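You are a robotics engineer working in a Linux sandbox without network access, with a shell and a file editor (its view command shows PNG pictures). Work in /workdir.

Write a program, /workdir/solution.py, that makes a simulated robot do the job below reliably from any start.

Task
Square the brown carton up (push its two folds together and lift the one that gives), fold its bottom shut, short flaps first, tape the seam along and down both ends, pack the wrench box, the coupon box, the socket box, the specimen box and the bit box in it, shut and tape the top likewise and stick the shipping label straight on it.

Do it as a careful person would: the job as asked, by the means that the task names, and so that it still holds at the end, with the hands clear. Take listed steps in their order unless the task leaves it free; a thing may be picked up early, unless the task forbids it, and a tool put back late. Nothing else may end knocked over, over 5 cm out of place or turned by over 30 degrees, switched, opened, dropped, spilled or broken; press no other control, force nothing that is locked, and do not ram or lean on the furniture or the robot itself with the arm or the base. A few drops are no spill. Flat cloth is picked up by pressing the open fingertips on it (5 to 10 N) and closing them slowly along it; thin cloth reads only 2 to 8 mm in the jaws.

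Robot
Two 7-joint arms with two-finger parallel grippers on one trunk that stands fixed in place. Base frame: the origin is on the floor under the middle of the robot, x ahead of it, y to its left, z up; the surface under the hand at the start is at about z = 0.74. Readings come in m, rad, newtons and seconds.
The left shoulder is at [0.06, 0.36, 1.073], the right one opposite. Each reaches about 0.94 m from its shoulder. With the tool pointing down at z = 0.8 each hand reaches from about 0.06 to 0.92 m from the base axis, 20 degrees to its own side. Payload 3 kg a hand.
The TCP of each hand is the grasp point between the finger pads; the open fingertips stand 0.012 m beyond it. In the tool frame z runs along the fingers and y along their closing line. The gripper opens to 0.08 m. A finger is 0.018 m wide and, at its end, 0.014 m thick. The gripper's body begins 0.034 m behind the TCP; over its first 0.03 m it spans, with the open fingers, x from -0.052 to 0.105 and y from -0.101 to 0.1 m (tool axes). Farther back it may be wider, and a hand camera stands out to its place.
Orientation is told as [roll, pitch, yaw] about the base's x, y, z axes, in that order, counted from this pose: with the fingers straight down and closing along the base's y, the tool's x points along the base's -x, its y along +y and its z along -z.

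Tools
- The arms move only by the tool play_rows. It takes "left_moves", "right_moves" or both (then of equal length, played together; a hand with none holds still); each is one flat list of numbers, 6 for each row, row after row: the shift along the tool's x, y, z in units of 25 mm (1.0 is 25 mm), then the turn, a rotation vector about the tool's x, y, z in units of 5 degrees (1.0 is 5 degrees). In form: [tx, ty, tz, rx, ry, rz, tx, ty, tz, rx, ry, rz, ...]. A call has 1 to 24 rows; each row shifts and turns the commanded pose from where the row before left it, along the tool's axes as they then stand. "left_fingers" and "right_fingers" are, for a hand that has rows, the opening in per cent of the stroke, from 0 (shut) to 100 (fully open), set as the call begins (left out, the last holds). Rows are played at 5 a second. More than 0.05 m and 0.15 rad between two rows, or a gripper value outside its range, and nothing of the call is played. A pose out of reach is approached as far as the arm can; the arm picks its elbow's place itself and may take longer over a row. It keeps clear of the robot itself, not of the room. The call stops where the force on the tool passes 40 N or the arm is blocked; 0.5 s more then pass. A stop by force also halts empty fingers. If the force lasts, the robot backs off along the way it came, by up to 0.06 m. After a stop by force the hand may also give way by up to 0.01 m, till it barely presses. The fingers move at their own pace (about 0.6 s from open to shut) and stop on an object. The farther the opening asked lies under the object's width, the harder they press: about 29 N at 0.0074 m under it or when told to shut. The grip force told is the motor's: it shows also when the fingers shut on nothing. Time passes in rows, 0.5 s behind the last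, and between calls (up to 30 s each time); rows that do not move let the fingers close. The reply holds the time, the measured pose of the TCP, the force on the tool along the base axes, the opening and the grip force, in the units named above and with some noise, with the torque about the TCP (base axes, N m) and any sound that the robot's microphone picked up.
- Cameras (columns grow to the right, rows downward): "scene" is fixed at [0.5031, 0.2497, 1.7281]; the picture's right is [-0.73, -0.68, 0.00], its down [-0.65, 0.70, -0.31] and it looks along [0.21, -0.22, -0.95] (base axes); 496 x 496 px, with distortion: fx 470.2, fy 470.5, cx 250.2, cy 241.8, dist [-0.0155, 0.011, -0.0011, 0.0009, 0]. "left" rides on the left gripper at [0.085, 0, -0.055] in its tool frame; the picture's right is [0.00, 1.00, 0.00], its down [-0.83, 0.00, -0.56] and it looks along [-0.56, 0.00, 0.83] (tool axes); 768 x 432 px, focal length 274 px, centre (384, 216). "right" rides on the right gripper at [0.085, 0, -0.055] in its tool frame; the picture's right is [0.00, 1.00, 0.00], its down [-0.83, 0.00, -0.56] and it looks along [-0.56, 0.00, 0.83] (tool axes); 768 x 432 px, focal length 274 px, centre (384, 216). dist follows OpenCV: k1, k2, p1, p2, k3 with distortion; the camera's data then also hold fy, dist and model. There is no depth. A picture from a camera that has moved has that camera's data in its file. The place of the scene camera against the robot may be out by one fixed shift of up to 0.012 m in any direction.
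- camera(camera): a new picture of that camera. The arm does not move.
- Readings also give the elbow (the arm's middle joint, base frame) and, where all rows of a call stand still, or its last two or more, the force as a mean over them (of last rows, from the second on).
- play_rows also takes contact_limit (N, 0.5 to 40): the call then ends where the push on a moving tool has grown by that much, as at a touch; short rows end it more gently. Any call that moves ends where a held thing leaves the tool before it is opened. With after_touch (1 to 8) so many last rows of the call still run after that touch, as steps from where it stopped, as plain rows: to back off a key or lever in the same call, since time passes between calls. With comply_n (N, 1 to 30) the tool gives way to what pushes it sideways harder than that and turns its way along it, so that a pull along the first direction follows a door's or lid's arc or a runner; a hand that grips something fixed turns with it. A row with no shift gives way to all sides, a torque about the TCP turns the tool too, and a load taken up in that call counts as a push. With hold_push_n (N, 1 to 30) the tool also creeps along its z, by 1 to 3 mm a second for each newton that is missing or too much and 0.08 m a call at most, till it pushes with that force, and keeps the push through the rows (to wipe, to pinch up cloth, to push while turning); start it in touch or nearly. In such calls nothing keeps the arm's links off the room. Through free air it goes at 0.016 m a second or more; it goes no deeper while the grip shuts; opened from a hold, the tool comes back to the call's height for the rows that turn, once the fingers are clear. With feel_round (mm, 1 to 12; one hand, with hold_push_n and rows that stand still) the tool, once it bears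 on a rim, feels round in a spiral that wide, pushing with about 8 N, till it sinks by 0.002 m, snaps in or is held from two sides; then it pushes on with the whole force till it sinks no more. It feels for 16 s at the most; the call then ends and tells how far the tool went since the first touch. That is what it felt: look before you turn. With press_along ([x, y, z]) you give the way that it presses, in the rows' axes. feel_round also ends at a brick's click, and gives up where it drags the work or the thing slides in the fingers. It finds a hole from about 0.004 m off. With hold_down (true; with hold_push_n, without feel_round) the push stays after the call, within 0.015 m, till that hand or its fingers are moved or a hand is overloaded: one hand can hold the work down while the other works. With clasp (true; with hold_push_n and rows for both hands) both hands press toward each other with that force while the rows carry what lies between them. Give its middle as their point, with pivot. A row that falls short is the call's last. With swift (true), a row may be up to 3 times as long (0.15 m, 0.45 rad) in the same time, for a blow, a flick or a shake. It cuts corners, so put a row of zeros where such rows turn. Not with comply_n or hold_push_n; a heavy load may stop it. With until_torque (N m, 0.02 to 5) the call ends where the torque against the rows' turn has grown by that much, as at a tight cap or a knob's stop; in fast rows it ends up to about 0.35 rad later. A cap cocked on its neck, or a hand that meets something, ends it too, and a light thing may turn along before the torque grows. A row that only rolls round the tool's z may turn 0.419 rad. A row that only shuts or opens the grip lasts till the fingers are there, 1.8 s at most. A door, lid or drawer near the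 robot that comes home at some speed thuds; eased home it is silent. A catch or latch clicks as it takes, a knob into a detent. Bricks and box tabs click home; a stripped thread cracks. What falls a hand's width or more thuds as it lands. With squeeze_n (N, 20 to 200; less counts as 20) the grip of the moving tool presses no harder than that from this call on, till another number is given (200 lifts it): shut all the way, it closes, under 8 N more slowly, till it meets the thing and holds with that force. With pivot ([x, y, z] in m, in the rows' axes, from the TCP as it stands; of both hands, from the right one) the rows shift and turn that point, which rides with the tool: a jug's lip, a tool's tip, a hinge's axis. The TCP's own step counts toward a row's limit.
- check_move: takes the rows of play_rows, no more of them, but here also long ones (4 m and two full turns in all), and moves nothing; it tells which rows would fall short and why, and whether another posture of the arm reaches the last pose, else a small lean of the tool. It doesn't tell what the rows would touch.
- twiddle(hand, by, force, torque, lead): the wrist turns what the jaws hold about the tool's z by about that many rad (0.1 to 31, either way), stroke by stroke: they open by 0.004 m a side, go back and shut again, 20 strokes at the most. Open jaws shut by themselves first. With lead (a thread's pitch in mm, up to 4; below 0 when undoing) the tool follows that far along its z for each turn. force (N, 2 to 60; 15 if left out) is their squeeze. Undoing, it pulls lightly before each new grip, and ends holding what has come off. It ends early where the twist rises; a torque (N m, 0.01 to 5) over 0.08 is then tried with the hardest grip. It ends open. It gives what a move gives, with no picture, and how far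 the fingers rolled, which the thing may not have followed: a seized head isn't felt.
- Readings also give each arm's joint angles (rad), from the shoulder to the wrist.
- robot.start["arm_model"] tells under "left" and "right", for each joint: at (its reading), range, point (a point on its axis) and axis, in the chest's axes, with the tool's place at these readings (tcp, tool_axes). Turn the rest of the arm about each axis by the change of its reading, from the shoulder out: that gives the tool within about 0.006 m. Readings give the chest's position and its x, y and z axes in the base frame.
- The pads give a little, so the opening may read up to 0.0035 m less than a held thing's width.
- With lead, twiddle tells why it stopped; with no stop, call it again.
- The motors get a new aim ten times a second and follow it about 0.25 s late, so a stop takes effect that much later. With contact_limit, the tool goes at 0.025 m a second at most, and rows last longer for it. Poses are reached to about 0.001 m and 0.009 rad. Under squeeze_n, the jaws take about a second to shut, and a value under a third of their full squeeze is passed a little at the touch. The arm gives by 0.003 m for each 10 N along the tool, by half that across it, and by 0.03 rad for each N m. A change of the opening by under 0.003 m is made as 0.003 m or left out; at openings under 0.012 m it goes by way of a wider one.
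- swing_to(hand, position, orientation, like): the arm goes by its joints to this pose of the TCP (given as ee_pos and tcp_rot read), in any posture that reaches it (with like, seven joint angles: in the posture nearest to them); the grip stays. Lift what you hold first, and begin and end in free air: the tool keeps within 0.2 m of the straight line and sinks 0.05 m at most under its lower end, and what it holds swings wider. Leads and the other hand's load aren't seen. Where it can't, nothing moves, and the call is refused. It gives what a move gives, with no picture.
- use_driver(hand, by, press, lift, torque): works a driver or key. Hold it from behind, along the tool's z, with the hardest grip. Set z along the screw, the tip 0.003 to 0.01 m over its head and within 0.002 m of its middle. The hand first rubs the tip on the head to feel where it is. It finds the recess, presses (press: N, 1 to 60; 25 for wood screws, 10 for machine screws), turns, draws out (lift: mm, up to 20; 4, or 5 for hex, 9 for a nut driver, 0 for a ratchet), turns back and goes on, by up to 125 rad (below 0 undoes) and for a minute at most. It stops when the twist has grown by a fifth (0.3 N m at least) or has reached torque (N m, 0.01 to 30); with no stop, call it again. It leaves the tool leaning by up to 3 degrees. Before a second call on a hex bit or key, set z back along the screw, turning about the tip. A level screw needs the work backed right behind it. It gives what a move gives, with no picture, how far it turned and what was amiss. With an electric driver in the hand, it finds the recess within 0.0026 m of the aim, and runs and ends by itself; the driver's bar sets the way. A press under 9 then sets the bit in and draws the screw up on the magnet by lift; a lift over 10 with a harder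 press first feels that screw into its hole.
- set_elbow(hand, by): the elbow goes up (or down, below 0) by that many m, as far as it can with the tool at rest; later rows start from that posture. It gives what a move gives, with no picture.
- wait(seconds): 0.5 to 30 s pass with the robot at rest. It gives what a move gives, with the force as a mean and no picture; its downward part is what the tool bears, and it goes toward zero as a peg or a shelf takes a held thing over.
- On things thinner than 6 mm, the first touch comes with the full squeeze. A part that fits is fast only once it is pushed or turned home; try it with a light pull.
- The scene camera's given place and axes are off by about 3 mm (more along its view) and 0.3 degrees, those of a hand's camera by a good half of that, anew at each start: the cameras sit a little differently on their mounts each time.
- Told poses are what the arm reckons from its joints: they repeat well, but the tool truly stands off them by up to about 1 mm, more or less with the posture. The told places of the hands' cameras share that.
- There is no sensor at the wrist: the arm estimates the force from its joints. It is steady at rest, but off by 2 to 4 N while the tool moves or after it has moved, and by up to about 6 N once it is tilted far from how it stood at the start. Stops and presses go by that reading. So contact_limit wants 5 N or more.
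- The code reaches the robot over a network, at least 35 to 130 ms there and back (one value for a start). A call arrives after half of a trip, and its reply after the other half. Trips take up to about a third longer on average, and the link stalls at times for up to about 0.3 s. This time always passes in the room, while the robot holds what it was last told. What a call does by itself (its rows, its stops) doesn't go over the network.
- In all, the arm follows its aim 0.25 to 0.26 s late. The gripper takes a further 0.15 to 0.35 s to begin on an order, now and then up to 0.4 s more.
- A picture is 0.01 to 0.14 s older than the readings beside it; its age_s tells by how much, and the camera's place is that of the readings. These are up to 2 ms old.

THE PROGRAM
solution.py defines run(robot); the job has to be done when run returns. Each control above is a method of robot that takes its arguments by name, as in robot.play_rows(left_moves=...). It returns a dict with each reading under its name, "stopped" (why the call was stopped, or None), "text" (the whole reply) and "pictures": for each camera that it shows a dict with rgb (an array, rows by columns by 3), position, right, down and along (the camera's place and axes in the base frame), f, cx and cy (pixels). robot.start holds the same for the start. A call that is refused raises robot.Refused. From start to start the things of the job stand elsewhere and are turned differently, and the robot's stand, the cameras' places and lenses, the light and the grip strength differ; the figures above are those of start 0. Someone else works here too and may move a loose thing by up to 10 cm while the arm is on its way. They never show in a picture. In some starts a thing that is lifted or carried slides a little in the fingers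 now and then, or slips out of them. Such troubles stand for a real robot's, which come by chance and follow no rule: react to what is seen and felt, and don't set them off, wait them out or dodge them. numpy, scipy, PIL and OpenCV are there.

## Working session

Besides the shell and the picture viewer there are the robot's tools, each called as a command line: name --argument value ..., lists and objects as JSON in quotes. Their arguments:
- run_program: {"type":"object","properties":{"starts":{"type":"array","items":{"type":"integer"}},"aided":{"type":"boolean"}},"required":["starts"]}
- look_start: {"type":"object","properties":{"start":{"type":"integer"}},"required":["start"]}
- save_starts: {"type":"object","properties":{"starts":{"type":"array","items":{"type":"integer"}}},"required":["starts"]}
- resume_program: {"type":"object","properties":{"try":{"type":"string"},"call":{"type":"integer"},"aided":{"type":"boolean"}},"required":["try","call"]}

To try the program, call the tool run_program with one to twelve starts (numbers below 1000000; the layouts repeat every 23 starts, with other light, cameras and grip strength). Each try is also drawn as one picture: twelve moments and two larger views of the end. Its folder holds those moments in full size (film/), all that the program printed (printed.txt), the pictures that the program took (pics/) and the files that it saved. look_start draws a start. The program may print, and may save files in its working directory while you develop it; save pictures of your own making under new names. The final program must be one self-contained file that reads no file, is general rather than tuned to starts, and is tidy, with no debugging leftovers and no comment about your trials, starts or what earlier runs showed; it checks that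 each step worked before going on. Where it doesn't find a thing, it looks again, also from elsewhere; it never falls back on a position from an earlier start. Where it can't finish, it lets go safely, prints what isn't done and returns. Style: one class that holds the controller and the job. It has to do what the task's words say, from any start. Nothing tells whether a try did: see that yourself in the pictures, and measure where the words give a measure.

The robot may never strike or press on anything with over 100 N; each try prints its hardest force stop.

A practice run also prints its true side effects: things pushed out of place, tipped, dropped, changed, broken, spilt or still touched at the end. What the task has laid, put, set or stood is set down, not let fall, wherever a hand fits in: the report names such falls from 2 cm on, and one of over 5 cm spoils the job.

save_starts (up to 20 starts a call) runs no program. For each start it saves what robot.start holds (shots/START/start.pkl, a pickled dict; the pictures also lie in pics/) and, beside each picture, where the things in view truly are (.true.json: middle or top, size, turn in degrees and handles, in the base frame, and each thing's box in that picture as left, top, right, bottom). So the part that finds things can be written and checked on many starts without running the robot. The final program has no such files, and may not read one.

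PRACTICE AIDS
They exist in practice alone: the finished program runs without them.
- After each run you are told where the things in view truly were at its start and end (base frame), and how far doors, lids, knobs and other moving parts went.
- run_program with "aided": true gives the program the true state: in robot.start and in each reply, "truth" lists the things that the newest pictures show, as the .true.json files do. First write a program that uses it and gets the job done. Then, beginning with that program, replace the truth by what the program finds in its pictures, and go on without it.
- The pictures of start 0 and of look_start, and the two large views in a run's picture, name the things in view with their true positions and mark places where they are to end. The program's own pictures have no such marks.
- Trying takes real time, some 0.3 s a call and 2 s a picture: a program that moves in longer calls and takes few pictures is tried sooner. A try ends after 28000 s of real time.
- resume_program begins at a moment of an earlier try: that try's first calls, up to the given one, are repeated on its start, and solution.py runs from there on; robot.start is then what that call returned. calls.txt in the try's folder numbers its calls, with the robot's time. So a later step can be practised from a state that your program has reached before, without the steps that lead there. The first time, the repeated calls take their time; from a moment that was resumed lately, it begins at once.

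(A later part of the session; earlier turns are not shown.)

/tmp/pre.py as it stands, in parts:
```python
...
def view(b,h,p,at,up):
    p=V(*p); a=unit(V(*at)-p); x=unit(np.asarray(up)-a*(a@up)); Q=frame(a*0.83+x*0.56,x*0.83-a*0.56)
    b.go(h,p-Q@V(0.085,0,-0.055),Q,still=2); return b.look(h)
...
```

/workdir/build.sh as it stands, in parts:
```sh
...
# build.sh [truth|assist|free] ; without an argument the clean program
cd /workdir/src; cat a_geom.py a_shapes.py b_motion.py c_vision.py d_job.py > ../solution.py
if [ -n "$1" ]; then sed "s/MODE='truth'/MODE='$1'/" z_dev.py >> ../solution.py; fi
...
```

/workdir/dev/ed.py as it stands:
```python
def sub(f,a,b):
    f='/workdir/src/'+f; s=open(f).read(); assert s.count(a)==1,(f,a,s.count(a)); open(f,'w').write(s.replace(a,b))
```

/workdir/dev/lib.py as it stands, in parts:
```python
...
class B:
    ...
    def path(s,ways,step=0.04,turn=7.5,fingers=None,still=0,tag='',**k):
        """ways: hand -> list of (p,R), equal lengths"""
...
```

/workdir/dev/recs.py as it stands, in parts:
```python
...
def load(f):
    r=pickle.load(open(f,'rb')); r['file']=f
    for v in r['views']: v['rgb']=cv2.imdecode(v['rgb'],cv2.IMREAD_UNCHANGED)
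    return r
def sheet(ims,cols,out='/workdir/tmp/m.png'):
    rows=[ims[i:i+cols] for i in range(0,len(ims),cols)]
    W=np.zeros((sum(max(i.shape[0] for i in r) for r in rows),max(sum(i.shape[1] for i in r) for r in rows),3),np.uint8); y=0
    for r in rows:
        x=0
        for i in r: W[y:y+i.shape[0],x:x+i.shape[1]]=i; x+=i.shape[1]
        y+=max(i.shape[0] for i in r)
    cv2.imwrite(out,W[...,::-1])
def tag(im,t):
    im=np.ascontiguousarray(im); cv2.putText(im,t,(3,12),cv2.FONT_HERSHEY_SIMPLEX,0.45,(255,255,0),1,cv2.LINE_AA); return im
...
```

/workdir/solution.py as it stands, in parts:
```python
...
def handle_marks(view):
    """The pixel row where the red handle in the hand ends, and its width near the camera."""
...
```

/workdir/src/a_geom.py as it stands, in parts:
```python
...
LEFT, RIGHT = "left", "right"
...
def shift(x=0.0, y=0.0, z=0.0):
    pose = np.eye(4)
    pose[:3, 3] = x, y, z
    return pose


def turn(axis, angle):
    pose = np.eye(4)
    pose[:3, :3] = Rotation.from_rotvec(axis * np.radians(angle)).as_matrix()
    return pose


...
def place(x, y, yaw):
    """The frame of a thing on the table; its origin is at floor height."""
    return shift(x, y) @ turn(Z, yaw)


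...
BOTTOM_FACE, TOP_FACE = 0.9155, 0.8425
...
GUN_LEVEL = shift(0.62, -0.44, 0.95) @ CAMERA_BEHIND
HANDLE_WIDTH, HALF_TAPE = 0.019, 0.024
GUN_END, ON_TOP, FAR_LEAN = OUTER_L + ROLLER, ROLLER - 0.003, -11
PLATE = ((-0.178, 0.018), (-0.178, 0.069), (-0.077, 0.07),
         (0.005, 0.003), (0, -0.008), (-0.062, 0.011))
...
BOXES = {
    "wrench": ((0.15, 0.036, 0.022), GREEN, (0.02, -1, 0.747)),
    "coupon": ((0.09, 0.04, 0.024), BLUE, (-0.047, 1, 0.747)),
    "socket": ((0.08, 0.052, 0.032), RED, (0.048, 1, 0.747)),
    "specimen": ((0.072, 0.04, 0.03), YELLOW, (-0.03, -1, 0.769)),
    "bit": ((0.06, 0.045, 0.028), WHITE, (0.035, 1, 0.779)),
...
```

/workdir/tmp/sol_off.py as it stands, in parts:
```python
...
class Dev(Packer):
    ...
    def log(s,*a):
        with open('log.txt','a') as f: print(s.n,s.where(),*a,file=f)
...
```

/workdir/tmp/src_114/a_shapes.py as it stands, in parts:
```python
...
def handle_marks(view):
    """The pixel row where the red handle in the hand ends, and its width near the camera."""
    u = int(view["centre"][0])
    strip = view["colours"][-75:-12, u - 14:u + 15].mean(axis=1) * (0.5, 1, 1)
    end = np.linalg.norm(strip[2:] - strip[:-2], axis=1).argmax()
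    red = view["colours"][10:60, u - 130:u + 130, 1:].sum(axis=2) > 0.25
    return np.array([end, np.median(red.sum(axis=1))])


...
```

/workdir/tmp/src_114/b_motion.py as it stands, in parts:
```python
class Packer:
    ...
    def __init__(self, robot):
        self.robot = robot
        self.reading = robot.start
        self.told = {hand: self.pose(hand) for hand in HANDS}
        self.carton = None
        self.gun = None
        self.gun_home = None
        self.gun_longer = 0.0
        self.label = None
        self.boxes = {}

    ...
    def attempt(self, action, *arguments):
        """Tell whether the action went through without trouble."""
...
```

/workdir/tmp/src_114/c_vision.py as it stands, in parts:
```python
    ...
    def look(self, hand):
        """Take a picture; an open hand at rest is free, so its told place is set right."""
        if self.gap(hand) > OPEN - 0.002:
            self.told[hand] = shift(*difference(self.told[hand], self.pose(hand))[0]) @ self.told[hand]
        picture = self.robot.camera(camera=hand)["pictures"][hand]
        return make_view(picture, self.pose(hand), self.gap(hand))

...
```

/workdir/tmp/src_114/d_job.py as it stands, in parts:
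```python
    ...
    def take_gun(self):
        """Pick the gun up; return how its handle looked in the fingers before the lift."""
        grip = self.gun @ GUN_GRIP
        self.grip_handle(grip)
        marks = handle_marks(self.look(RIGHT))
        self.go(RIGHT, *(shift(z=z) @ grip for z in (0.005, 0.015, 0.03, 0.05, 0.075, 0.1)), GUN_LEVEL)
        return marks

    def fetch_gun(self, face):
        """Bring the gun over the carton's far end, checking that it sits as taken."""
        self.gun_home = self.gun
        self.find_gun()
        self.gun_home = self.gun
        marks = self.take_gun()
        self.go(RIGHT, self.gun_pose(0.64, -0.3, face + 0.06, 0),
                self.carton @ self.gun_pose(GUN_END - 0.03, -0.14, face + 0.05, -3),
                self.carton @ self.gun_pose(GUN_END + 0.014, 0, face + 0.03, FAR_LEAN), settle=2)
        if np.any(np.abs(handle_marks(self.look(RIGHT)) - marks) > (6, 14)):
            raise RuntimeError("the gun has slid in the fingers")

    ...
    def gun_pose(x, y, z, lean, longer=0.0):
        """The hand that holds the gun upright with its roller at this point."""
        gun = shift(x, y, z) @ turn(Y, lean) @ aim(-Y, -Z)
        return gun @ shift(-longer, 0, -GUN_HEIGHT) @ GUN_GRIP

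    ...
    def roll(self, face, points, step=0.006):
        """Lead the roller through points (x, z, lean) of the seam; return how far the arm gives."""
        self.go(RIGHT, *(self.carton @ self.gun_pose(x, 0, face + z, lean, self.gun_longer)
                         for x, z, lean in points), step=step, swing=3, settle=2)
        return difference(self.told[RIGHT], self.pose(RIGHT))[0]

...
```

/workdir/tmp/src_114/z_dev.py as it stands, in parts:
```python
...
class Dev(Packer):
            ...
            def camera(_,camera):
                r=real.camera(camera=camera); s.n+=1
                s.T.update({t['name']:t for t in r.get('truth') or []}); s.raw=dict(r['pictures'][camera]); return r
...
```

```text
truly, at the start (base frame, m): brown carton middle [0.72, -0.01, 0.742], turned -90.0 degrees; wrench box middle [0.755, 0.295, 0.751], turned 1.0 degrees; brown carton inside top [0.678, -0.01, 0.818], turned -90.0 degrees; coupon box middle [0.71, 0.195, 0.752], turned -92.0 degrees; socket box middle [0.625, 0.195, 0.756], turned -87.0 degrees; specimen box middle [0.79, 0.195, 0.755], turned -86.0 degrees; bit box middle [0.87, 0.195, 0.754], turned -93.0 degrees; shipping label middle [0.893, -0.345, 0.815], turned -90.0 degrees; brown carton back bottom flap middle [0.634, -0.16, 0.751], turned to 0.0 degrees (shut 90.0, open 0.0); brown carton front bottom flap middle [0.634, -0.01, 0.742], turned to 0.0 degrees (shut 90.0, open 0.0); brown carton back wall middle [0.72, -0.16, 0.751], turned to 178.0 degrees (shut 90.0, open 0.0); brown carton left bottom flap middle [0.638, 0.02, 0.748], turned to 0.0 degrees (shut 90.0, open 0.0); brown carton left wall middle [0.72, 0.02, 0.748], turned to 2.0 degrees (shut 90.0, open 0.0); brown carton back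 top flap middle [0.806, -0.16, 0.751], turned to 0.0 degrees (shut 90.0, open 0.0); brown carton front top flap middle [0.806, -0.01, 0.742], turned to 0.0 degrees (shut 90.0, open 0.0); brown carton left top flap middle [0.802, 0.02, 0.748], turned to 0.0 degrees (shut 90.0, open 0.0)
truly, at the end (base frame, m): brown carton middle [0.671, 0.012, 0.864], turned 179.0 degrees; wrench box middle [0.755, 0.295, 0.751], turned 1.0 degrees; brown carton inside top [0.67, -0.064, 0.906], turned 179.0 degrees; coupon box middle [0.71, 0.195, 0.752], turned -92.0 degrees; socket box middle [0.625, 0.195, 0.756], turned -87.0 degrees; specimen box middle [0.79, 0.195, 0.755], turned -86.0 degrees; bit box middle [0.87, 0.195, 0.754], turned -93.0 degrees; shipping label middle [0.893, -0.345, 0.815], turned -90.0 degrees; brown carton right bottom flap middle [0.598, -0.065, 0.907], turned to 91.5 degrees (shut 90.0, open 0.0); brown carton back bottom flap middle [0.663, -0.11, 0.935], turned to 53.3 degrees (shut 90.0, open 0.0); brown carton front bottom flap middle [0.671, -0.018, 0.935], turned to 53.3 degrees (shut 90.0, open 0.0); brown carton right wall middle [0.56, -0.063, 0.864], turned to 87.4 degrees (shut 90.0, open 0.0); brown carton left bottom flap middle [0.735, -0.064, 0.907], turned to 92.0 degrees (shut 90.0, open 0.0); brown carton back wall middle [0.662, -0.141, 0.864], turned to 92.6 degrees (shut 90.0, open 0.0); brown carton right top flap middle [0.56, -0.063, 0.782], turned to -0.0 degrees (shut 90.0, open 0.0); brown carton left wall middle [0.773, -0.066, 0.864], turned to 87.4 degrees (shut 90.0, open 0.0)
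truly, parts that move: brown carton back bottom flap turns from 90 (shut) to 0 (open) degrees: 0 at the start, -2.2 to 90.4 on the way, 53.3 at the end; brown carton front bottom flap turns from 90 (shut) to 0 (open) degrees: 0 at the start, 0 to 90.4 on the way, 53.3 at the end; brown carton back wall turns from 90 (shut) to 0 (open) degrees: 178 at the start, 45 to 178 on the way, 92.6 at the end; brown carton left bottom flap turns from 90 (shut) to 0 (open) degrees: 0 at the start, 0 to 153.3 on the way, 92 at the end; brown carton left wall turns from 90 (shut) to 0 (open) degrees: 2 at the start, 2 to 93.8 on the way, 87.4 at the end; brown carton back top flap turns from 90 (shut) to 0 (open) degrees: 0 at the start, 0 to 8.1 on the way, 1 at the end; brown carton front top flap turns from 90 (shut) to 0 (open) degrees: 0 at the start, 0 to 0.9 on the way, 0.9 at the end; brown carton left top flap turns from 90 (shut) to 0 (open) degrees: 0 at the start, 0 to 0 on the way, -0 at the end
Trouble in start_strip: the gun has slid in the fingers
Trouble in start_strip: the gun has slid in the fingers
Trouble in start_strip: the gun has slid in the fingers
Trouble in start_strip: the gun has slid in the fingers
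Trouble in start_strip: the gun has slid in the fingers
Trouble in start_strip: the gun has slid in the fingers
Trouble in start_strip: the gun has slid in the fingers
Trouble in start_strip: the gun has slid in the fingers
Trouble in start_strip: the gun has slid in the fingers
Trouble in start_strip: the gun has slid in the fingers
Trouble in start_strip: the gun has slid in the fingers
Trouble in start_strip: the gun has slid in the fingers
Trouble in tape_seam: the tape does not cover the seam and both ends
Not done: tape the bottom, turn the carton upright, pack the boxes, shut the top, tape the top, stick the label on

start 194: the program ran to its end; ended at 786 s after 364 calls; force stops 0; side effects: none; picture: runs/115_start194/film.png
truly, at the start (base frame, m): brown carton middle [0.72, -0.01, 0.742], turned -90.0 degrees; wrench box middle [0.755, 0.295, 0.751], turned 1.0 degrees; brown carton inside top [0.678, -0.01, 0.818], turned -90.0 degrees; coupon box middle [0.71, 0.195, 0.752], turned -92.0 degrees; socket box middle [0.625, 0.195, 0.756], turned -87.0 degrees; specimen box middle [0.79, 0.195, 0.755], turned -86.0 degrees; bit box middle [0.87, 0.195, 0.754], turned -93.0 degrees; shipping label middle [0.893, -0.345, 0.815], turned -90.0 degrees; brown carton back bottom flap middle [0.634, -0.16, 0.751], turned to 0.0 degrees (shut 90.0, open 0.0); brown carton back wall middle [0.72, -0.16, 0.751], turned to 178.0 degrees (shut 90.0, open 0.0); brown carton back top flap middle [0.806, -0.16, 0.751], turned to 0.0 degrees (shut 90.0, open 0.0); brown carton front bottom flap middle [0.634, -0.01, 0.742], turned to 0.0 degrees (shut 90.0, open 0.0); red tape gun middle [0.744, -0.476, 0.769], turned 10.0 degrees; brown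 carton left bottom flap middle [0.638, 0.02, 0.748], turned to 0.0 degrees (shut 90.0, open 0.0); brown carton left wall middle [0.72, 0.02, 0.748], turned to 2.0 degrees (shut 90.0, open 0.0); brown carton front top flap middle [0.806, -0.01, 0.742], turned to 0.0 degrees (shut 90.0, open 0.0)
truly, at the end (base frame, m): brown carton middle [0.665, 0.006, 0.79], turned 3.0 degrees; shipping label middle [0.67, -0.036, 0.84], turned -87.0 degrees; brown carton front top flap middle [0.667, -0.032, 0.838], turned to 90.0 degrees (shut 90.0, open 0.0); brown carton back top flap middle [0.676, -0.109, 0.838], turned to 89.9 degrees (shut 90.0, open 0.0); brown carton back wall middle [0.678, -0.147, 0.79], turned to 91.8 degrees (shut 90.0, open 0.0); brown carton right top flap middle [0.74, -0.067, 0.834], turned to 89.7 degrees (shut 90.0, open 0.0); brown carton left top flap middle [0.603, -0.073, 0.834], turned to 89.7 degrees (shut 90.0, open 0.0); brown carton right wall middle [0.778, -0.064, 0.79], turned to 88.2 degrees (shut 90.0, open 0.0); brown carton left wall middle [0.565, -0.076, 0.79], turned to 88.2 degrees (shut 90.0, open 0.0); red tape gun middle [0.758, -0.486, 0.769], turned 11.0 degrees; label feeder middle [0.926, -0.345, 0.777], turned -90.0 degrees
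truly, parts that move: brown carton back bottom flap turns from 90 (shut) to 0 (open) degrees: 0 at the start, -2.2 to 90.4 on the way, 90 at the end; brown carton back wall turns from 90 (shut) to 0 (open) degrees: 178 at the start, 45 to 178 on the way, 91.8 at the end; brown carton back top flap turns from 90 (shut) to 0 (open) degrees: 0 at the start, -143.1 to 90.1 on the way, 89.9 at the end; brown carton front bottom flap turns from 90 (shut) to 0 (open) degrees: 0 at the start, 0 to 90.4 on the way, 90 at the end; brown carton left bottom flap turns from 90 (shut) to 0 (open) degrees: 0 at the start, 0 to 153.5 on the way, 89.7 at the end; brown carton left wall turns from 90 (shut) to 0 (open) degrees: 2 at the start, 2 to 91.2 on the way, 88.2 at the end; brown carton front top flap turns from 90 (shut) to 0 (open) degrees: 0 at the start, -142 to 90.1 on the way, 90 at the end; brown carton left top flap turns from 90 (shut) to 0 (open) degrees: 0 at the start, 0 to 112.3 on the way, 89.7 at the end
Trouble in start_strip: the gun's roller does not meet the carton
The job is done.

start 195: the program ran to its end; ended at 753 s after 331 calls; force stops 0; side effects: none; picture: runs/115_start195/film.png
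truly, at the start (base frame, m): brown carton middle [0.72, -0.01, 0.742], turned -90.0 degrees; wrench box middle [0.755, 0.295, 0.751], turned 1.0 degrees; brown carton inside top [0.678, -0.01, 0.818], turned -90.0 degrees; coupon box middle [0.71, 0.195, 0.752], turned -92.0 degrees; socket box middle [0.625, 0.195, 0.756], turned -87.0 degrees; specimen box middle [0.79, 0.195, 0.755], turned -86.0 degrees; bit box middle [0.87, 0.195, 0.754], turned -93.0 degrees; shipping label middle [0.893, -0.345, 0.815], turned -90.0 degrees; magnifying glass middle [0.27, 0.87, 0.809], turned 95.0 degrees; brown carton back bottom flap middle [0.634, -0.16, 0.751], turned to 0.0 degrees (shut 90.0, open 0.0); brown carton front bottom flap middle [0.634, -0.01, 0.742], turned to 0.0 degrees (shut 90.0, open 0.0); brown carton left bottom flap middle [0.638, 0.02, 0.748], turned to 0.0 degrees (shut 90.0, open 0.0); brown carton back wall middle [0.72, -0.16, 0.751], turned to 178.0 degrees (shut 90.0, open 0.0); brown carton left wall middle [0.72, 0.02, 0.748], turned to 2.0 degrees (shut 90.0, open 0.0); brown carton back top flap middle [0.806, -0.16, 0.751], turned to 0.0 degrees (shut 90.0, open 0.0)
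truly, at the end (base frame, m): brown carton middle [0.666, 0.013, 0.79], turned 3.0 degrees; shipping label middle [0.667, -0.022, 0.84], turned -87.0 degrees; brown carton back top flap middle [0.678, -0.102, 0.838], turned to 89.9 degrees (shut 90.0, open 0.0); brown carton front top flap middle [0.668, -0.025, 0.838], turned to 90.0 degrees (shut 90.0, open 0.0); brown carton back wall middle [0.68, -0.14, 0.79], turned to 92.3 degrees (shut 90.0, open 0.0); brown carton left top flap middle [0.604, -0.066, 0.834], turned to 89.7 degrees (shut 90.0, open 0.0); brown carton right top flap middle [0.742, -0.061, 0.834], turned to 89.7 degrees (shut 90.0, open 0.0); brown carton left wall middle [0.566, -0.07, 0.79], turned to 87.7 degrees (shut 90.0, open 0.0); brown carton right wall middle [0.78, -0.058, 0.79], turned to 87.7 degrees (shut 90.0, open 0.0); red tape gun middle [0.747, -0.474, 0.769], turned 9.0 degrees; label feeder middle [0.926, -0.345, 0.777], turned -90.0 degrees
truly, parts that move: brown carton back bottom flap turns from 90 (shut) to 0 (open) degrees: 0 at the start, -2.2 to 90.4 on the way, 90 at the end; brown carton front bottom flap turns from 90 (shut) to 0 (open) degrees: 0 at the start, 0 to 90.4 on the way, 90 at the end; brown carton left bottom flap turns from 90 (shut) to 0 (open) degrees: 0 at the start, 0 to 150.2 on the way, 89.7 at the end; brown carton back wall turns from 90 (shut) to 0 (open) degrees: 178 at the start, 45 to 178 on the way, 92.3 at the end; brown carton left wall turns from 90 (shut) to 0 (open) degrees: 2 at the start, 2 to 96 on the way, 87.7 at the end; brown carton back top flap turns from 90 (shut) to 0 (open) degrees: 0 at the start, -143.9 to 90.1 on the way, 89.9 at the end; brown carton left top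 flap turns from 90 (shut) to 0 (open) degrees: 0 at the start, 0 to 114.8 on the way, 89.7 at the end; brown carton front top flap turns from 90 (shut) to 0 (open) degrees: 0 at the start, -141.7 to 90.1 on the way, 90 at the end
The job is done.
```

```bash
cd /workdir && cat > tmp/h1.py <<'EOF'
import sys,glob,json; sys.path.insert(0,'/workdir/dev'); sys.path.insert(0,'/workdir')
from recs import *
from PIL import Image
import numpy as np, cv2
import importlib.util
spec=importlib.util.spec_from_file_location('sol','/workdir/solution.py'); sol=importlib.util.module_from_spec(spec); spec.loader.exec_module(sol)
def files(d):
    return sorted(glob.glob(d+'/pics/*_right.png'),key=lambda f:int(f.split('/')[-1].split('_')[0]))
def cam(f): return json.load(open(f[:-4]+'.json'))
def colours(f):
    image=np.log(np.array(Image.open(f).convert('RGB'),np.float32)+12)
    mix=np.float32([[0,1,0],[1,-1,-1],[0,0,1]])
    return {"colours":cv2.GaussianBlur(image,(0,0),0.7)@mix,"centre":np.array([384,216])}
def pairs(d):
    fs=files(d); out=[]
    for a,b in zip(fs,fs[1:]):
        ca,cb=cam(a),cam(b)
        if ca['position'][2]<0.835 and abs(cb['right'][2])>0.1 or (ca['position'][2]<0.835 and abs(cb['along'][2])<0.75 and cb['position'][2]>0.9): out.append((a,b))
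    return out
if __name__=='__main__':
    ims=[]
    for a,b in pairs(sys.argv[1]):
        ma,mb=sol.handle_marks(colours(a)),sol.handle_marks(colours(b))
        print(a[-14:],b[-14:],ma,mb,mb-ma)
        if len(ims)<6:
            for f in (a,b): ims.append(tag(np.array(Image.open(f).convert('RGB').resize((640,360))),f[14:]))
    sheet(ims,2)
EOF
python3 tmp/h1.py runs/115_start193
```

```text
/107_right.png /112_right.png [ 40. 167.] [ 36.  257.5] [-4.  90.5]
/136_right.png /140_right.png [ 36. 163.] [ 31. 260.] [-5. 97.]
/163_right.png /167_right.png [ 34. 162.] [ 29. 260.] [-5. 98.]
/190_right.png /195_right.png [ 36. 165.] [ 35. 183.] [-1. 18.]
/217_right.png /221_right.png [ 35. 164.] [ 33. 225.] [-2. 61.]
/243_right.png /247_right.png [ 34. 164.] [ 31. 234.] [-3. 70.]
/269_right.png /273_right.png [ 38. 166.] [ 38. 186.] [ 0. 20.]
/295_right.png /299_right.png [ 38. 167.] [ 34. 260.] [-4. 93.]
/320_right.png /325_right.png [ 35. 166.] [ 34. 188.] [-1. 22.]
/346_right.png /350_right.png [ 36. 166.] [ 32. 260.] [-4. 94.]
/371_right.png /375_right.png [ 34. 163.] [ 30. 260.] [-4. 97.]
/396_right.png /401_right.png [ 34. 164.] [ 32. 211.] [-2. 47.]
```

View /workdir/tmp/m.png

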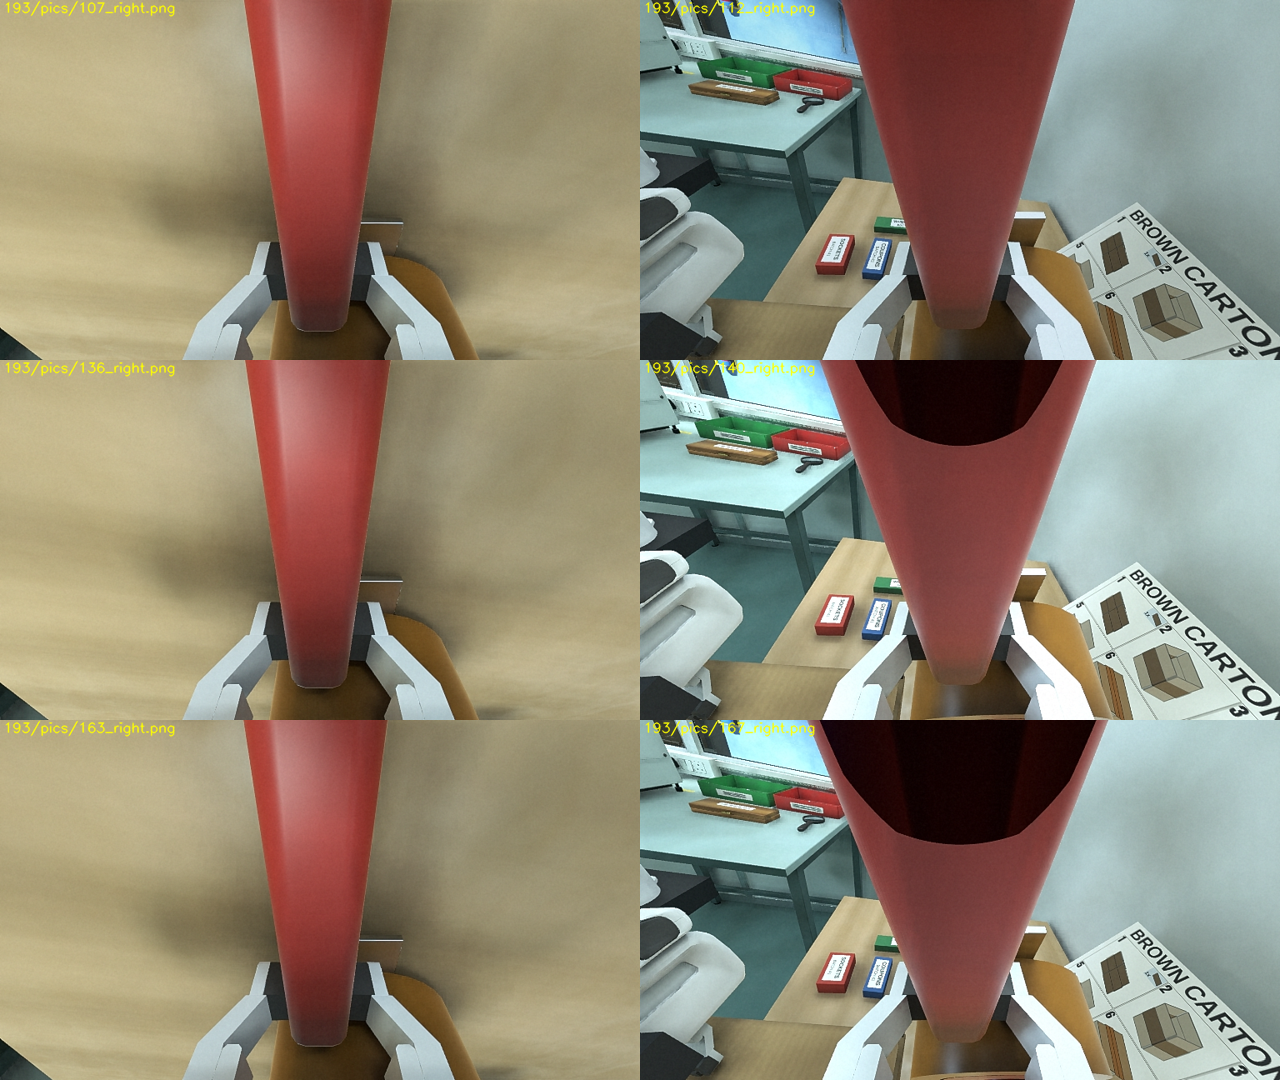

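```bash
cd /workdir && cat tmp/mk.py | head -40; sed -n 78,100p runs/115_start193/calls.txt | tr '\n' ';'; echo; sed -n 1,200p src/z_dev.py | tail -32; python3 - <<'EOF'
import sys,glob; sys.path.insert(0,'/workdir/tmp')
from h1 import *
def wide(v):
    red=v["colours"][10:60,384-200:384+200,1:].sum(axis=2)>0.25
    return np.median(red.sum(axis=1))
for d in sorted(glob.glob('runs/11[45]_*')):
    out=[]
    for a,b in pairs(d):
        va,vb=colours(a),colours(b)
        ma,mb=sol.handle_marks(va),sol.handle_marks(vb)
        wa,wb=wide(va),wide(vb)
        out.append(f"({mb[0]-ma[0]:.0f},{ma[1]:.0f}/{wa:.0f}>{mb[1]:.0f}/{wb:.0f},{np.degrees(np.arctan(0.04*(1-wa/wb)/0.085)):.1f})")
    print(d[-3:],' '.join(out))
EOF
```

```text
import sys,glob,pickle,numpy as np
run,n,body=sys.argv[1],int(sys.argv[2]),sys.argv[3]
fs=[f for f in sorted(glob.glob(f'runs/{run}/look_*.pkl')) if int(f.split('look_')[1][:3])<=n]
r=pickle.load(open(fs[-1],'rb')); print(fs[-1])
def P(p): return f"place({p[0,3]:.5f},{p[1,3]:.5f},{np.degrees(np.arctan2(p[1,0],p[0,0])):.3f})"
o=f"def run(robot):\n    s=Dev(robot); s.carton={P(r['carton'])}; s.gun={P(r['gun'])}; s.label={P(r['label'])}\n"
o+="    s.boxes={"+",".join(f"'{k}':({P(v[0])},{tuple(v[1])})" for k,v in r['boxes'].items())+"}\n"
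o+="".join("    "+l+"\n" for l in body.split('\n'))
open('tmp/x2.py','w').write(o); print(o)
78 180.2 s camera;79 180.9 s camera;80 185.8 s play_rows;81 185.9 s camera;82 189.7 s play_rows;83 192.5 s play_rows;84 194.4 s play_rows;85 194.5 s camera;86 198.5 s play_rows;87 204.6 s play_rows;88 206.3 s play_rows;89 206.4 s camera;90 210.3 s play_rows;91 214.2 s play_rows;92 216.3 s play_rows;93 218.5 s play_rows;94 220.7 s play_rows;95 221.6 s play_rows;96 224.0 s play_rows;97 224.1 s camera;98 227.8 s play_rows;99 229.2 s play_rows;100 230.7 s play_rows;
        old=s.carton; _fits.clear(); ok=super().see_carton(views,*shapes,**k)
        return s.report('carton',ok,s.carton,s.true_carton(len(shapes[0])==8 and shapes[0][0][0][2]>0.745,len(shapes[0])==4,s.carton),old,extra=s.flaps())
    def see_box(s,views,name,*a,**k):
        old=s.boxes.get(name,[None])[0]; _fits.clear(); ok=super().see_box(views,name,*a,**k); t=s.T.get(name+' box')
        return s.report(name,ok,ok and s.boxes[name][0],t and place(*t['centre'][:2],t['yaw']),old,180)
    def see_gun(s,views):
        old=s.gun; _fits.clear(); ok=super().see_gun(views); t=s.T.get('red tape gun')
        return s.report('gun',ok,s.gun,t and place(*t['centre'][:2],t['yaw'])@shift(0.1407,-0.0487),old)
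    def see_fallen_gun(s,*a):
        fr=super().see_fallen_gun(*a); _fits.clear(); t=s.T.get('red tape gun')
        if not fr: print(s.n,'no fallen gun'); return fr
        f,r=fr
        print(s.n,'fallen',r,_f(f[:2,3],3),f'{yaw_of(f):.0f}',t and (t['centre'],t.get('yaw'))); return f,r
    def see_label(s,views):
        old=s.label; _fits.clear(); ok=super().see_label(views); t=s.T.get('shipping label')
        return s.report('label',ok,s.label,t and place(*t['centre'][:2],t['yaw']+90),old)
    def see_laid_label(s,views):
        _fits.clear(); ok=super().see_laid_label(views); r=np.linalg.inv(s.carton)@s.label
        print('label',*_fits,_f(r[:2,3]*1e3,0),f'{yaw_of(r):.1f}',end='; '); return ok
    def put_gun_back(s):
        print(f"G{s.reading['right_grasp_force']:.0f}",end='; '); super().put_gun_back()
    def grip_box(s,name,g):
        print(f"{name[:3]} f{g['free']*1e3:.0f} dip{g['dip']*1e3:.0f} o{g['offset']*1e3:.0f} y{yaw_of(g['pose']):.0f}",end='; '); super().grip_box(name,g)
    def attempt(s,action,*a):
        def tapped(*a):
            try: action(*a)
            except Exception as e:
                import traceback; print('@',s.n,[f'{f.name}:{f.lineno}' for f in traceback.extract_tb(e.__traceback__)][1:4],end=' '); raise
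        tapped.__name__=action.__name__
        return super().attempt(tapped,*a)
def run(robot):
    Dev(robot).do_job()
161 (0,153/153>155/155,0.3) (0,156/156>159/159,0.5)
162 (0,162/162>165/165,0.4) (0,164/164>166/166,0.4)
163 (0,159/159>174/174,2.3) (-2,161/161>162/162,0.2) (0,160/160>163/163,0.5)
164 (-2,162/162>162/162,0.1) (0,160/160>162/162,0.4)
165 (0,176/176>177/177,0.2) (0,178/178>180/180,0.2)
166 (0,172/172>173/173,0.2) (0,172/172>175/175,0.5)
167 (-2,181/181>182/182,0.2) (0,183/183>186/186,0.4)
168 (-2,154/154>156/156,0.3) (-2,154/154>156/156,0.3)
169 (0,162/162>164/164,0.3) (0,157/157>159/159,0.3)
170 (0,182/182>184/184,0.3) (0,177/177>180/180,0.4)
171 (-2,157/157>166/166,1.5) (0,158/158>162/162,0.7)
172 (-1,164/164>164/164,0.0) (0,165/165>166/166,0.2)
184 (0,173/173>175/175,0.3) (-1,176/176>178/178,0.3) (0,177/177>179/179,0.3)
185 (-2,160/160>162/162,0.3) (-2,161/161>164/164,0.4)
186 (-1,166/166>168/168,0.3) (0,167/167>170/170,0.4)
187 (0,163/163>166/166,0.5) (0,165/165>170/170,0.8)
188 (0,166/166>168/168,0.4) (0,166/166>168/168,0.3)
189 (-1,169/169>201/201,4.3) (0,170/170>172/172,0.2) (0,167/167>169/169,0.3)
190 (-1,159/159>160/160,0.2) (-1,156/156>175/175,2.8) (0,156/156>158/158,0.3)
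191 (0,176/176>177/177,0.2) (0,178/178>181/181,0.4)
192 (0,171/171>173/173,0.3) (0,172/172>176/176,0.5)
193 (-4,167/167>258/260,9.6) (-5,163/163>260/304,12.3) (-5,162/162>260/328,13.4) (-1,165/165>183/183,2.7) (-2,164/164>225/225,7.3) (-3,164/164>234/234,8.0) (0,166/166>186/186,2.9) (-4,167/167>260/283,10.9) (-1,166/166>188/188,3.2) (-4,166/166>260/400,15.4) (-4,163/163>260/376,14.9) (-2,164/164>211/211,6.0)
194 (0,169/169>172/172,0.5) (0,171/171>175/175,0.6) (-1,169/169>172/172,0.4)
195 (-3,161/161>162/162,0.2) (0,162/162>164/164,0.4)
```

```bash
cd /workdir && rm -rf tmp/src_115 && cp -r src tmp/src_115 && grep -n "handle_marks\|gun_longer" src/*.py | cut -c1-140 && python3 - <<'EOF'
import sys; sys.path.insert(0,'dev')
from ed import sub
import glob
def anywhere(old,new):
    hits=[f for f in ('a_geom.py','a_shapes.py','b_motion.py','c_vision.py','d_job.py') if old in open('src/'+f).read()]
    assert len(hits)==1,(old,hits)
    sub(hits[0],old,new)
anywhere('''    red = view["colours"][10:60, u - 130:u + 130, 1:].sum(axis=2) > 0.25
    return np.array([end, np.median(red.sum(axis=1))])''','''    red = view["colours"][10:60, u - 220:u + 220, 1:].sum(axis=2) > 0.25
    return end, max(np.median(red.sum(axis=1)), 1)''')
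anywhere('''HANDLE_WIDTH, HALF_TAPE = 0.019, 0.024
''','''HANDLE_WIDTH, HALF_TAPE = 0.019, 0.024
HANDLE_UNDER_CAMERA, CAMERA_OUT = 0.042, 0.085
''')
anywhere('''        self.gun_longer = 0.0
        self.label = None''','''        self.gun_longer = 0.0
        self.gun_droop = 0.0
        self.label = None''')
anywhere('''        """Bring the gun over the carton's far end, checking that it sits as taken."""
''','''        """Bring the gun over the carton's far end and see how it sits in the fingers.

        A gun that droops about the pads brings its handle nearer to the camera.
        """
''')
anywhere('''        marks = self.take_gun()
''','''        end_before, width_before = self.take_gun()
''')
anywhere('''        if np.any(np.abs(handle_marks(self.look(RIGHT)) - marks) > (6, 14)):
''','''        end, width = handle_marks(self.look(RIGHT))
        nearer = HANDLE_UNDER_CAMERA * (1 - width_before / width)
        self.gun_droop = np.degrees(np.arctan2(nearer, CAMERA_OUT))
        if abs(end - end_before) > 6 or not -2 < self.gun_droop < 15:
''')
anywhere('''self.gun_pose(x, 0, face + z, lean, self.gun_longer)
                         for x, z, lean in points), step=step, swing=3, settle=2)''','''self.gun_pose(x, 0, face + z, lean, self.gun_longer)
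                         @ turn(Y, -self.gun_droop) for x, z, lean in points),
                step=step, swing=3, settle=2)''')
EOF
cat > tmp/x2.py <<'EOF'
def run(robot):
    s=Dev(robot); s.carton=place(0.667,-0.0645,-1); s.gun=place(0.744,-0.476,10)@shift(0.1407,-0.0487); s.label=place(0.893,-0.345,0)
    s.boxes={'wrench':(place(0.755,0.295,1),BOXES['wrench'][0])}
    f=s.fetch_gun
    def fetch_gun(face):
        try: f(face)
        finally: print('droop',round(s.gun_droop,1),'grip',s.reading['right_grasp_force'])
    s.fetch_gun=fetch_gun
    print(s.attempt(s.tape_seam,BOTTOM_FACE))
EOF
sed -n 70,79p runs/115_start193/calls.txt | tr '\n' ';'; ./build.sh dev tmp/x2.py
```

```text
src/a_shapes.py:173:def handle_marks(view):
src/b_motion.py:13:        self.gun_longer = 0.0
src/d_job.py:273:        marks = handle_marks(self.look(RIGHT))
src/d_job.py:286:        if np.any(np.abs(handle_marks(self.look(RIGHT)) - marks) > (6, 14)):
src/d_job.py:498:        self.go(RIGHT, *(self.carton @ self.gun_pose(x, 0, face + z, lean, self.gun_longer)
src/d_job.py:523:        self.gun_longer = 0.0
src/d_job.py:531:        self.gun_longer = give - depth
src/z_dev.py:10:_hm=handle_marks
src/z_dev.py:11:def handle_marks(v):
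70 167.0 s play_rows;71 169.2 s play_rows;72 169.2 s camera;73 170.0 s camera;74 172.7 s play_rows;75 175.8 s play_rows;76 178.3 s play_rows;77 180.1 s play_rows;78 180.2 s camera;79 180.9 s camera;
```

resume_program --try "115_start193" --call 76

```text
start 193: the program ran to its end; ended at 640 s after 210 calls; force stops 0; side effects: none; picture: runs/116_start193/film.png
truly, at the start (base frame, m): brown carton middle [0.72, -0.01, 0.742], turned -90.0 degrees; wrench box middle [0.755, 0.295, 0.751], turned 1.0 degrees; brown carton inside top [0.678, -0.01, 0.818], turned -90.0 degrees; coupon box middle [0.71, 0.195, 0.752], turned -92.0 degrees; socket box middle [0.625, 0.195, 0.756], turned -87.0 degrees; specimen box middle [0.79, 0.195, 0.755], turned -86.0 degrees; bit box middle [0.87, 0.195, 0.754], turned -93.0 degrees; shipping label middle [0.893, -0.345, 0.815], turned -90.0 degrees; brown carton back bottom flap middle [0.634, -0.16, 0.751], turned to 0.0 degrees (shut 90.0, open 0.0); brown carton front bottom flap middle [0.634, -0.01, 0.742], turned to 0.0 degrees (shut 90.0, open 0.0); brown carton back wall middle [0.72, -0.16, 0.751], turned to 178.0 degrees (shut 90.0, open 0.0); brown carton left bottom flap middle [0.638, 0.02, 0.748], turned to 0.0 degrees (shut 90.0, open 0.0); brown carton left wall middle [0.72, 0.02, 0.748], turned to 2.0 degrees (shut 90.0, open 0.0); brown carton back top flap middle [0.806, -0.16, 0.751], turned to 0.0 degrees (shut 90.0, open 0.0); brown carton front top flap middle [0.806, -0.01, 0.742], turned to 0.0 degrees (shut 90.0, open 0.0); brown carton left top flap middle [0.802, 0.02, 0.748], turned to 0.0 degrees (shut 90.0, open 0.0)
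truly, at the end (base frame, m): brown carton middle [0.672, 0.011, 0.864], turned 179.0 degrees; wrench box middle [0.755, 0.295, 0.751], turned 1.0 degrees; brown carton inside top [0.671, -0.065, 0.906], turned 179.0 degrees; coupon box middle [0.71, 0.195, 0.752], turned -92.0 degrees; socket box middle [0.625, 0.195, 0.756], turned -87.0 degrees; specimen box middle [0.79, 0.195, 0.755], turned -86.0 degrees; bit box middle [0.87, 0.195, 0.754], turned -93.0 degrees; shipping label middle [0.893, -0.345, 0.815], turned -90.0 degrees; brown carton back bottom flap middle [0.669, -0.104, 0.912], turned to 90.2 degrees (shut 90.0, open 0.0); brown carton front bottom flap middle [0.672, -0.027, 0.912], turned to 90.4 degrees (shut 90.0, open 0.0); brown carton back wall middle [0.668, -0.142, 0.864], turned to 90.8 degrees (shut 90.0, open 0.0); brown carton left bottom flap middle [0.739, -0.066, 0.907], turned to 92.3 degrees (shut 90.0, open 0.0); brown carton right bottom flap middle [0.602, -0.065, 0.907], turned to 91.7 degrees (shut 90.0, open 0.0); brown carton left wall middle [0.777, -0.067, 0.864], turned to 89.2 degrees (shut 90.0, open 0.0); brown carton right wall middle [0.563, -0.065, 0.864], turned to 89.2 degrees (shut 90.0, open 0.0); brown carton back top flap middle [0.668, -0.142, 0.778], turned to 1.1 degrees (shut 90.0, open 0.0)
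truly, parts that move: brown carton back bottom flap turns from 90 (shut) to 0 (open) degrees: 0 at the start, -2.2 to 90.4 on the way, 90.2 at the end; brown carton front bottom flap turns from 90 (shut) to 0 (open) degrees: 0 at the start, 0 to 90.4 on the way, 90.4 at the end; brown carton back wall turns from 90 (shut) to 0 (open) degrees: 178 at the start, 45 to 178 on the way, 90.8 at the end; brown carton left bottom flap turns from 90 (shut) to 0 (open) degrees: 0 at the start, 0 to 153.3 on the way, 92.3 at the end; brown carton left wall turns from 90 (shut) to 0 (open) degrees: 2 at the start, 2 to 135 on the way, 89.2 at the end; brown carton back top flap turns from 90 (shut) to 0 (open) degrees: 0 at the start, 0 to 8.1 on the way, 1.1 at the end; brown carton front top flap turns from 90 (shut) to 0 (open) degrees: 0 at the start, 0 to 1.1 on the way, 0.5 at the end; brown carton left top flap turns from 90 (shut) to 0 (open) degrees: 0 at the start, 0 to 0 on the way, -0 at the end
m [37 164] m [31 416] droop 16.7 grip 19.8
@ 13 ['start_strip:1279', 'fetch_gun:1820', 'fetch_gun:1043'] Trouble in start_strip: the gun has slid in the fingers
G20; m [35 160] m [58 430] droop 17.2 grip 20.1
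@ 37 ['start_strip:1279', 'fetch_gun:1820', 'fetch_gun:1043'] Trouble in start_strip: the gun has slid in the fingers
G20; m [34 162] m [32 171] droop 1.5 grip 20.1
feel 2/4.5 feel 11/0.6 G20; m [35 163] m [32 232] droop 8.3 grip 19.9
feel 2/6.4 feel 11/2.0 G20; m [35 164] m [32 274] droop 11.1 grip 20.5
feel 2/6.2 feel 11/0.7 G20; True
```

```bash
cd /workdir && python3 - <<'EOF'
import sys,glob,json; sys.path.insert(0,'/workdir/dev')
from recs import *
from PIL import Image
import numpy as np
d='runs/116_start193'
fs=sorted([f for f in glob.glob(d+'/pics/*.png') if 'scene' not in f],key=lambda f:int(f.split('/')[-1].split('_')[0]))
cam=lambda f: json.load(open(f[:-4]+'.json'))
ims=[]
for i,(a,b) in enumerate(zip(fs,fs[1:])):
    if 'left' in a and 'right' in b and cam(a)['position'][0]<0.53 and cam(b)['position'][0]>0.8:
        for f in (fs[i-2],a,b):
            ims.append(tag(np.array(Image.open(f).convert('RGB'))[::-1,::-1][50:380,170:600].copy(),f.split('/')[-1]))
sheet(ims,3)
EOF
grep -n "feel\|snap\|sound" runs/116_start193/log.txt | head -20 | cut -c1-200; tail -150 runs/116_start193/log.txt | head -5 | cut -c1-250
```

```text
90:82 finish_strip:1314 362s r e[-2.5 -0.4 -1.1] F[-0 1 -8] g22.4/20 q[0.1 -0.2 0.2 2.7 1.8 1.4 0.2] heard: snap
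149:137 finish_strip:1314 483s r e[-3.9 -1.8 -3.5] F[1 1 -9] g22.1/20 q[0.4 -0.2 -0.0 2.7 1.8 1.2 0.3] heard: snap
208:192 finish_strip:1314 606s r e[-2.0 -0.7 -4.7] F[-0 2 -7] g22.1/20 q[0.6 -0.3 -0.2 2.7 1.8 1.1 0.3] heard: snap
71 finish_strip:1302 330s l e[0.7 1.0 4.1] F[-1 0 12] g79.5/0 q[-0.4 0.9 1.0 1.8 0.1 0.5 -1.4]
72 finish_strip:1303 335s r e[-2.4 -0.1 3.6] F[2 1 3] g22.1/20 q[0.1 0.2 0.1 2.1 1.7 1.4 0.5] heard: rip, rip, rip, rip
73 finish_strip:1303 340s r e[-3.1 -0.7 0.2] F[1 1 -1] g22.1/20 q[0.1 -0.1 0.1 2.5 1.8 1.4 0.1] heard: rip, rip, rip
74 finish_strip:1304 345s r e[-3.1 -0.8 -1.7] F[0 0 -7] g22.1/20 q[0.1 -0.1 0.2 2.7 1.9 1.4 -0.4]
75 finish_strip:1306 348s r e[-2.2 -0.3 -1.3] F[-0 2 -7] g22.1/20 q[0.1 -0.1 0.2 2.7 1.9 1.4 -0.7]
```

View /workdir/tmp/m.png

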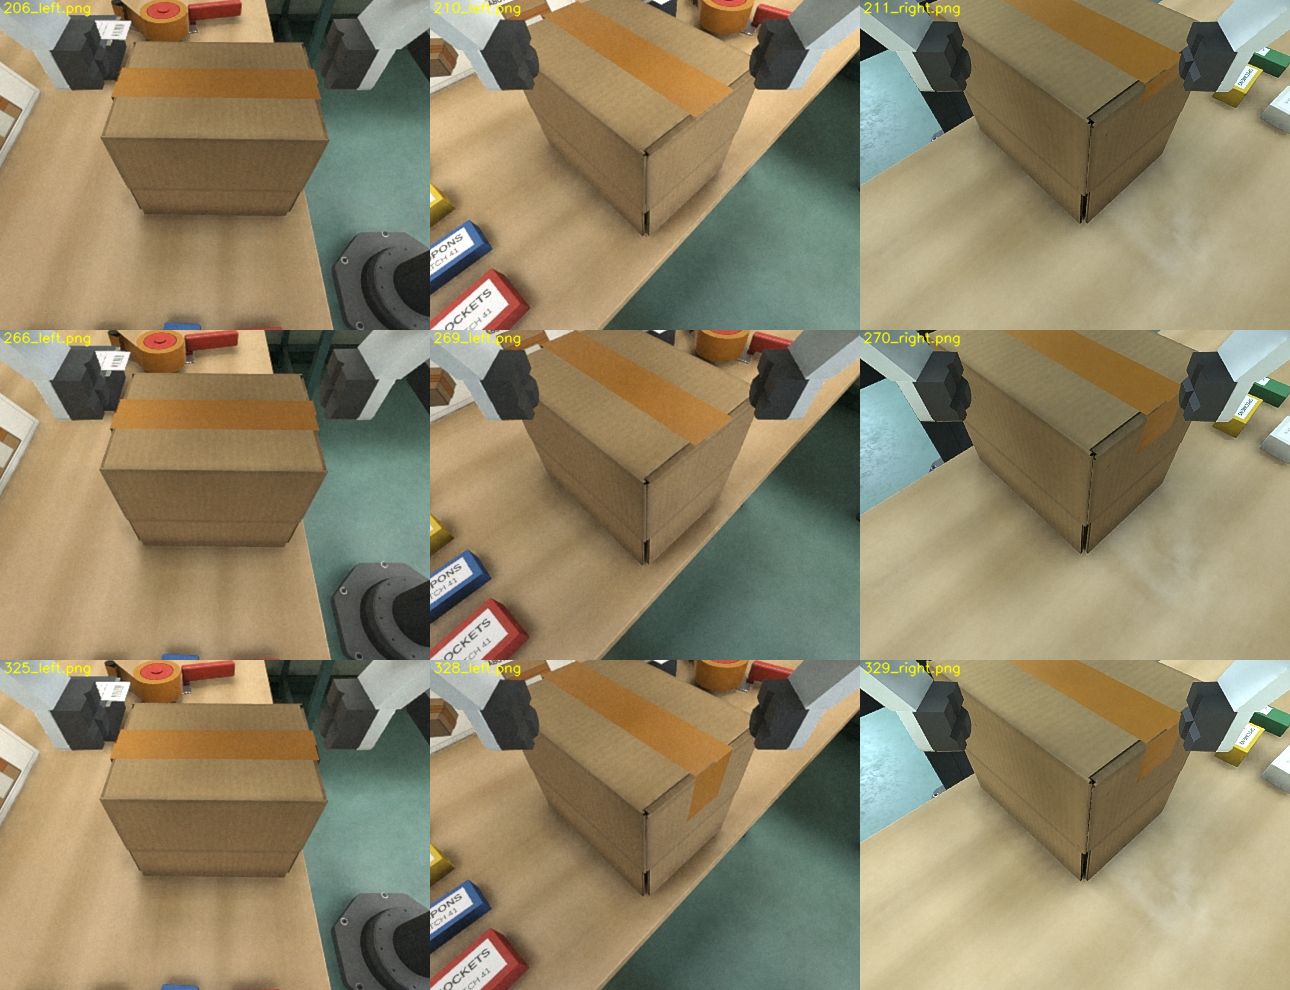

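```bash
cd /workdir && sed -n '60,92p' runs/116_start193/log.txt | cut -c1-150 | sed 's/ q\[[^]]*\]//' ; cat runs/112_*/printed.txt | grep -o "feel [0-9]*/[-0-9.]* feel [0-9]*/[-0-9.]* G[0-9]*" | awk '{print $4,$5}' | tr '\n' ';'; python3 - <<'EOF'
import sys,glob,json; sys.path.insert(0,'/workdir/dev')
from recs import *
from PIL import Image
import numpy as np
ims=[tag(np.array(Image.open(f).convert('RGB').resize((330,330))),f.split('/')[-1]) for f in sorted(glob.glob('runs/115_start184/film/*.png'))]
sheet(ims,4)
EOF
```

```text
53 find_gun:1004 look right
53 find_gun:1004 gun ok [25 81] [0.895 -0.503] 10.8 moved [1 2] 
54 grip_handle:1012 294s r e[-0.6 0.3 1.0] F[2 2 -1] g59.9/0
55 grip_handle:1013 297s r e[0.3 -0.6 0.4] F[0 0 -1] g59.9/0
56 grip_handle:1014 299s r e[-0.1 -0.4 0.6] F[1 0 -1] g22.1/20
57 take_gun:1023 look right
58 take_gun:1024 302s r e[-1.5 -0.4 -0.2] F[1 1 -3] g22.1/20
59 fetch_gun:1036 308s r e[-3.0 0.6 -0.7] F[-1 2 -8] g22.1/20
60 fetch_gun:1036 309s r e[-3.4 1.0 -0.3] F[-1 2 -8] g22.1/20
61 fetch_gun:1039 look right
62 start_strip:1282 311s r e[-3.1 0.5 -0.6] F[0 2 -7] g22.1/20
63 start_strip:1283 313s r e[-1.1 0.2 0.4] F[6 3 -8] g23.5/20
64 start_strip:1284 318s r e[-2.0 1.1 -0.6] F[2 2 -6] g23.0/20 heard: rip
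65 start_strip:1285 319s r e[-3.0 1.1 -0.2] F[1 2 -5] g22.1/20
66 start_strip:1285 321s r e[-3.0 1.4 4.3] F[0 3 4] g22.1/20 heard: rip
67 start_strip:1289 322s r e[-2.8 -0.1 2.9] F[2 2 2] g22.1/20 heard: rip
68 finish_strip:1299 323s l e[-0.2 0.2 -1.2] F[-1 -2 -1] g50.1/0
69 finish_strip:1300 325s l e[-0.5 -0.4 -0.9] F[-2 -2 -1] g50.1/0
70 finish_strip:1301 329s l e[0.5 1.1 -1.3] F[-0 -2 -1] g80.1/0
71 finish_strip:1302 330s l e[0.7 1.0 4.1] F[-1 0 12] g79.5/0
72 finish_strip:1303 335s r e[-2.4 -0.1 3.6] F[2 1 3] g22.1/20 heard: rip, rip, rip, rip
73 finish_strip:1303 340s r e[-3.1 -0.7 0.2] F[1 1 -1] g22.1/20 heard: rip, rip, rip
74 finish_strip:1304 345s r e[-3.1 -0.8 -1.7] F[0 0 -7] g22.1/20
75 finish_strip:1306 348s r e[-2.2 -0.3 -1.3] F[-0 2 -7] g22.1/20
76 finish_strip:1310 350s r e[-2.6 -0.4 -1.2] F[0 2 -7] g22.1/20
77 finish_strip:1310 351s r e[-3.0 -0.7 -1.6] F[-3 2 -9] g22.1/20
78 finish_strip:1310 352s r e[-3.4 -0.2 -1.1] F[-6 2 -8] g22.4/20
79 finish_strip:1310 353s r e[-2.8 0.0 -1.3] F[-3 1 -7] g23.0/20
80 finish_strip:1310 354s r e[-3.2 -0.2 -1.3] F[-4 1 -8] g23.5/20
81 finish_strip:1312 358s r e[-3.0 -0.4 -1.1] F[-4 2 -7] g24.1/20
82 finish_strip:1314 362s r e[-2.5 -0.4 -1.1] F[-0 1 -8] g22.4/20 heard: snap
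83 tape_seam:1335 364s l e[0.4 0.7 -1.5] F[-0 -1 -1] g80.1/0
84 tape_seam:1336 365s l e[-0.3 0.0 -1.2] F[0 -1 -2] g80.1/0
5/2.0 G39;2/1.9 G39;2/1.8 G44;2/2.0 G44;2/2.1 G22;11/2.0 G22;2/2.4 G40;8/2.0 G40;2/1.8 G31;2/1.8 G32;5/2.0 G34;2/2.2 G34;2/2.0 G34;2/2.1 G34;5/1.9 G34;5/2.2 G34;5/1.9 G34;5/1.8 G34;11/1.2 G34;2/2.4 G34;5/2.4 G41;2/2.1 G41;8/2.1 G44;11/-0.5 G44;8/1.9 G38;2/2.4 G38;5/2.2 G33;5/2.4 G33;
```

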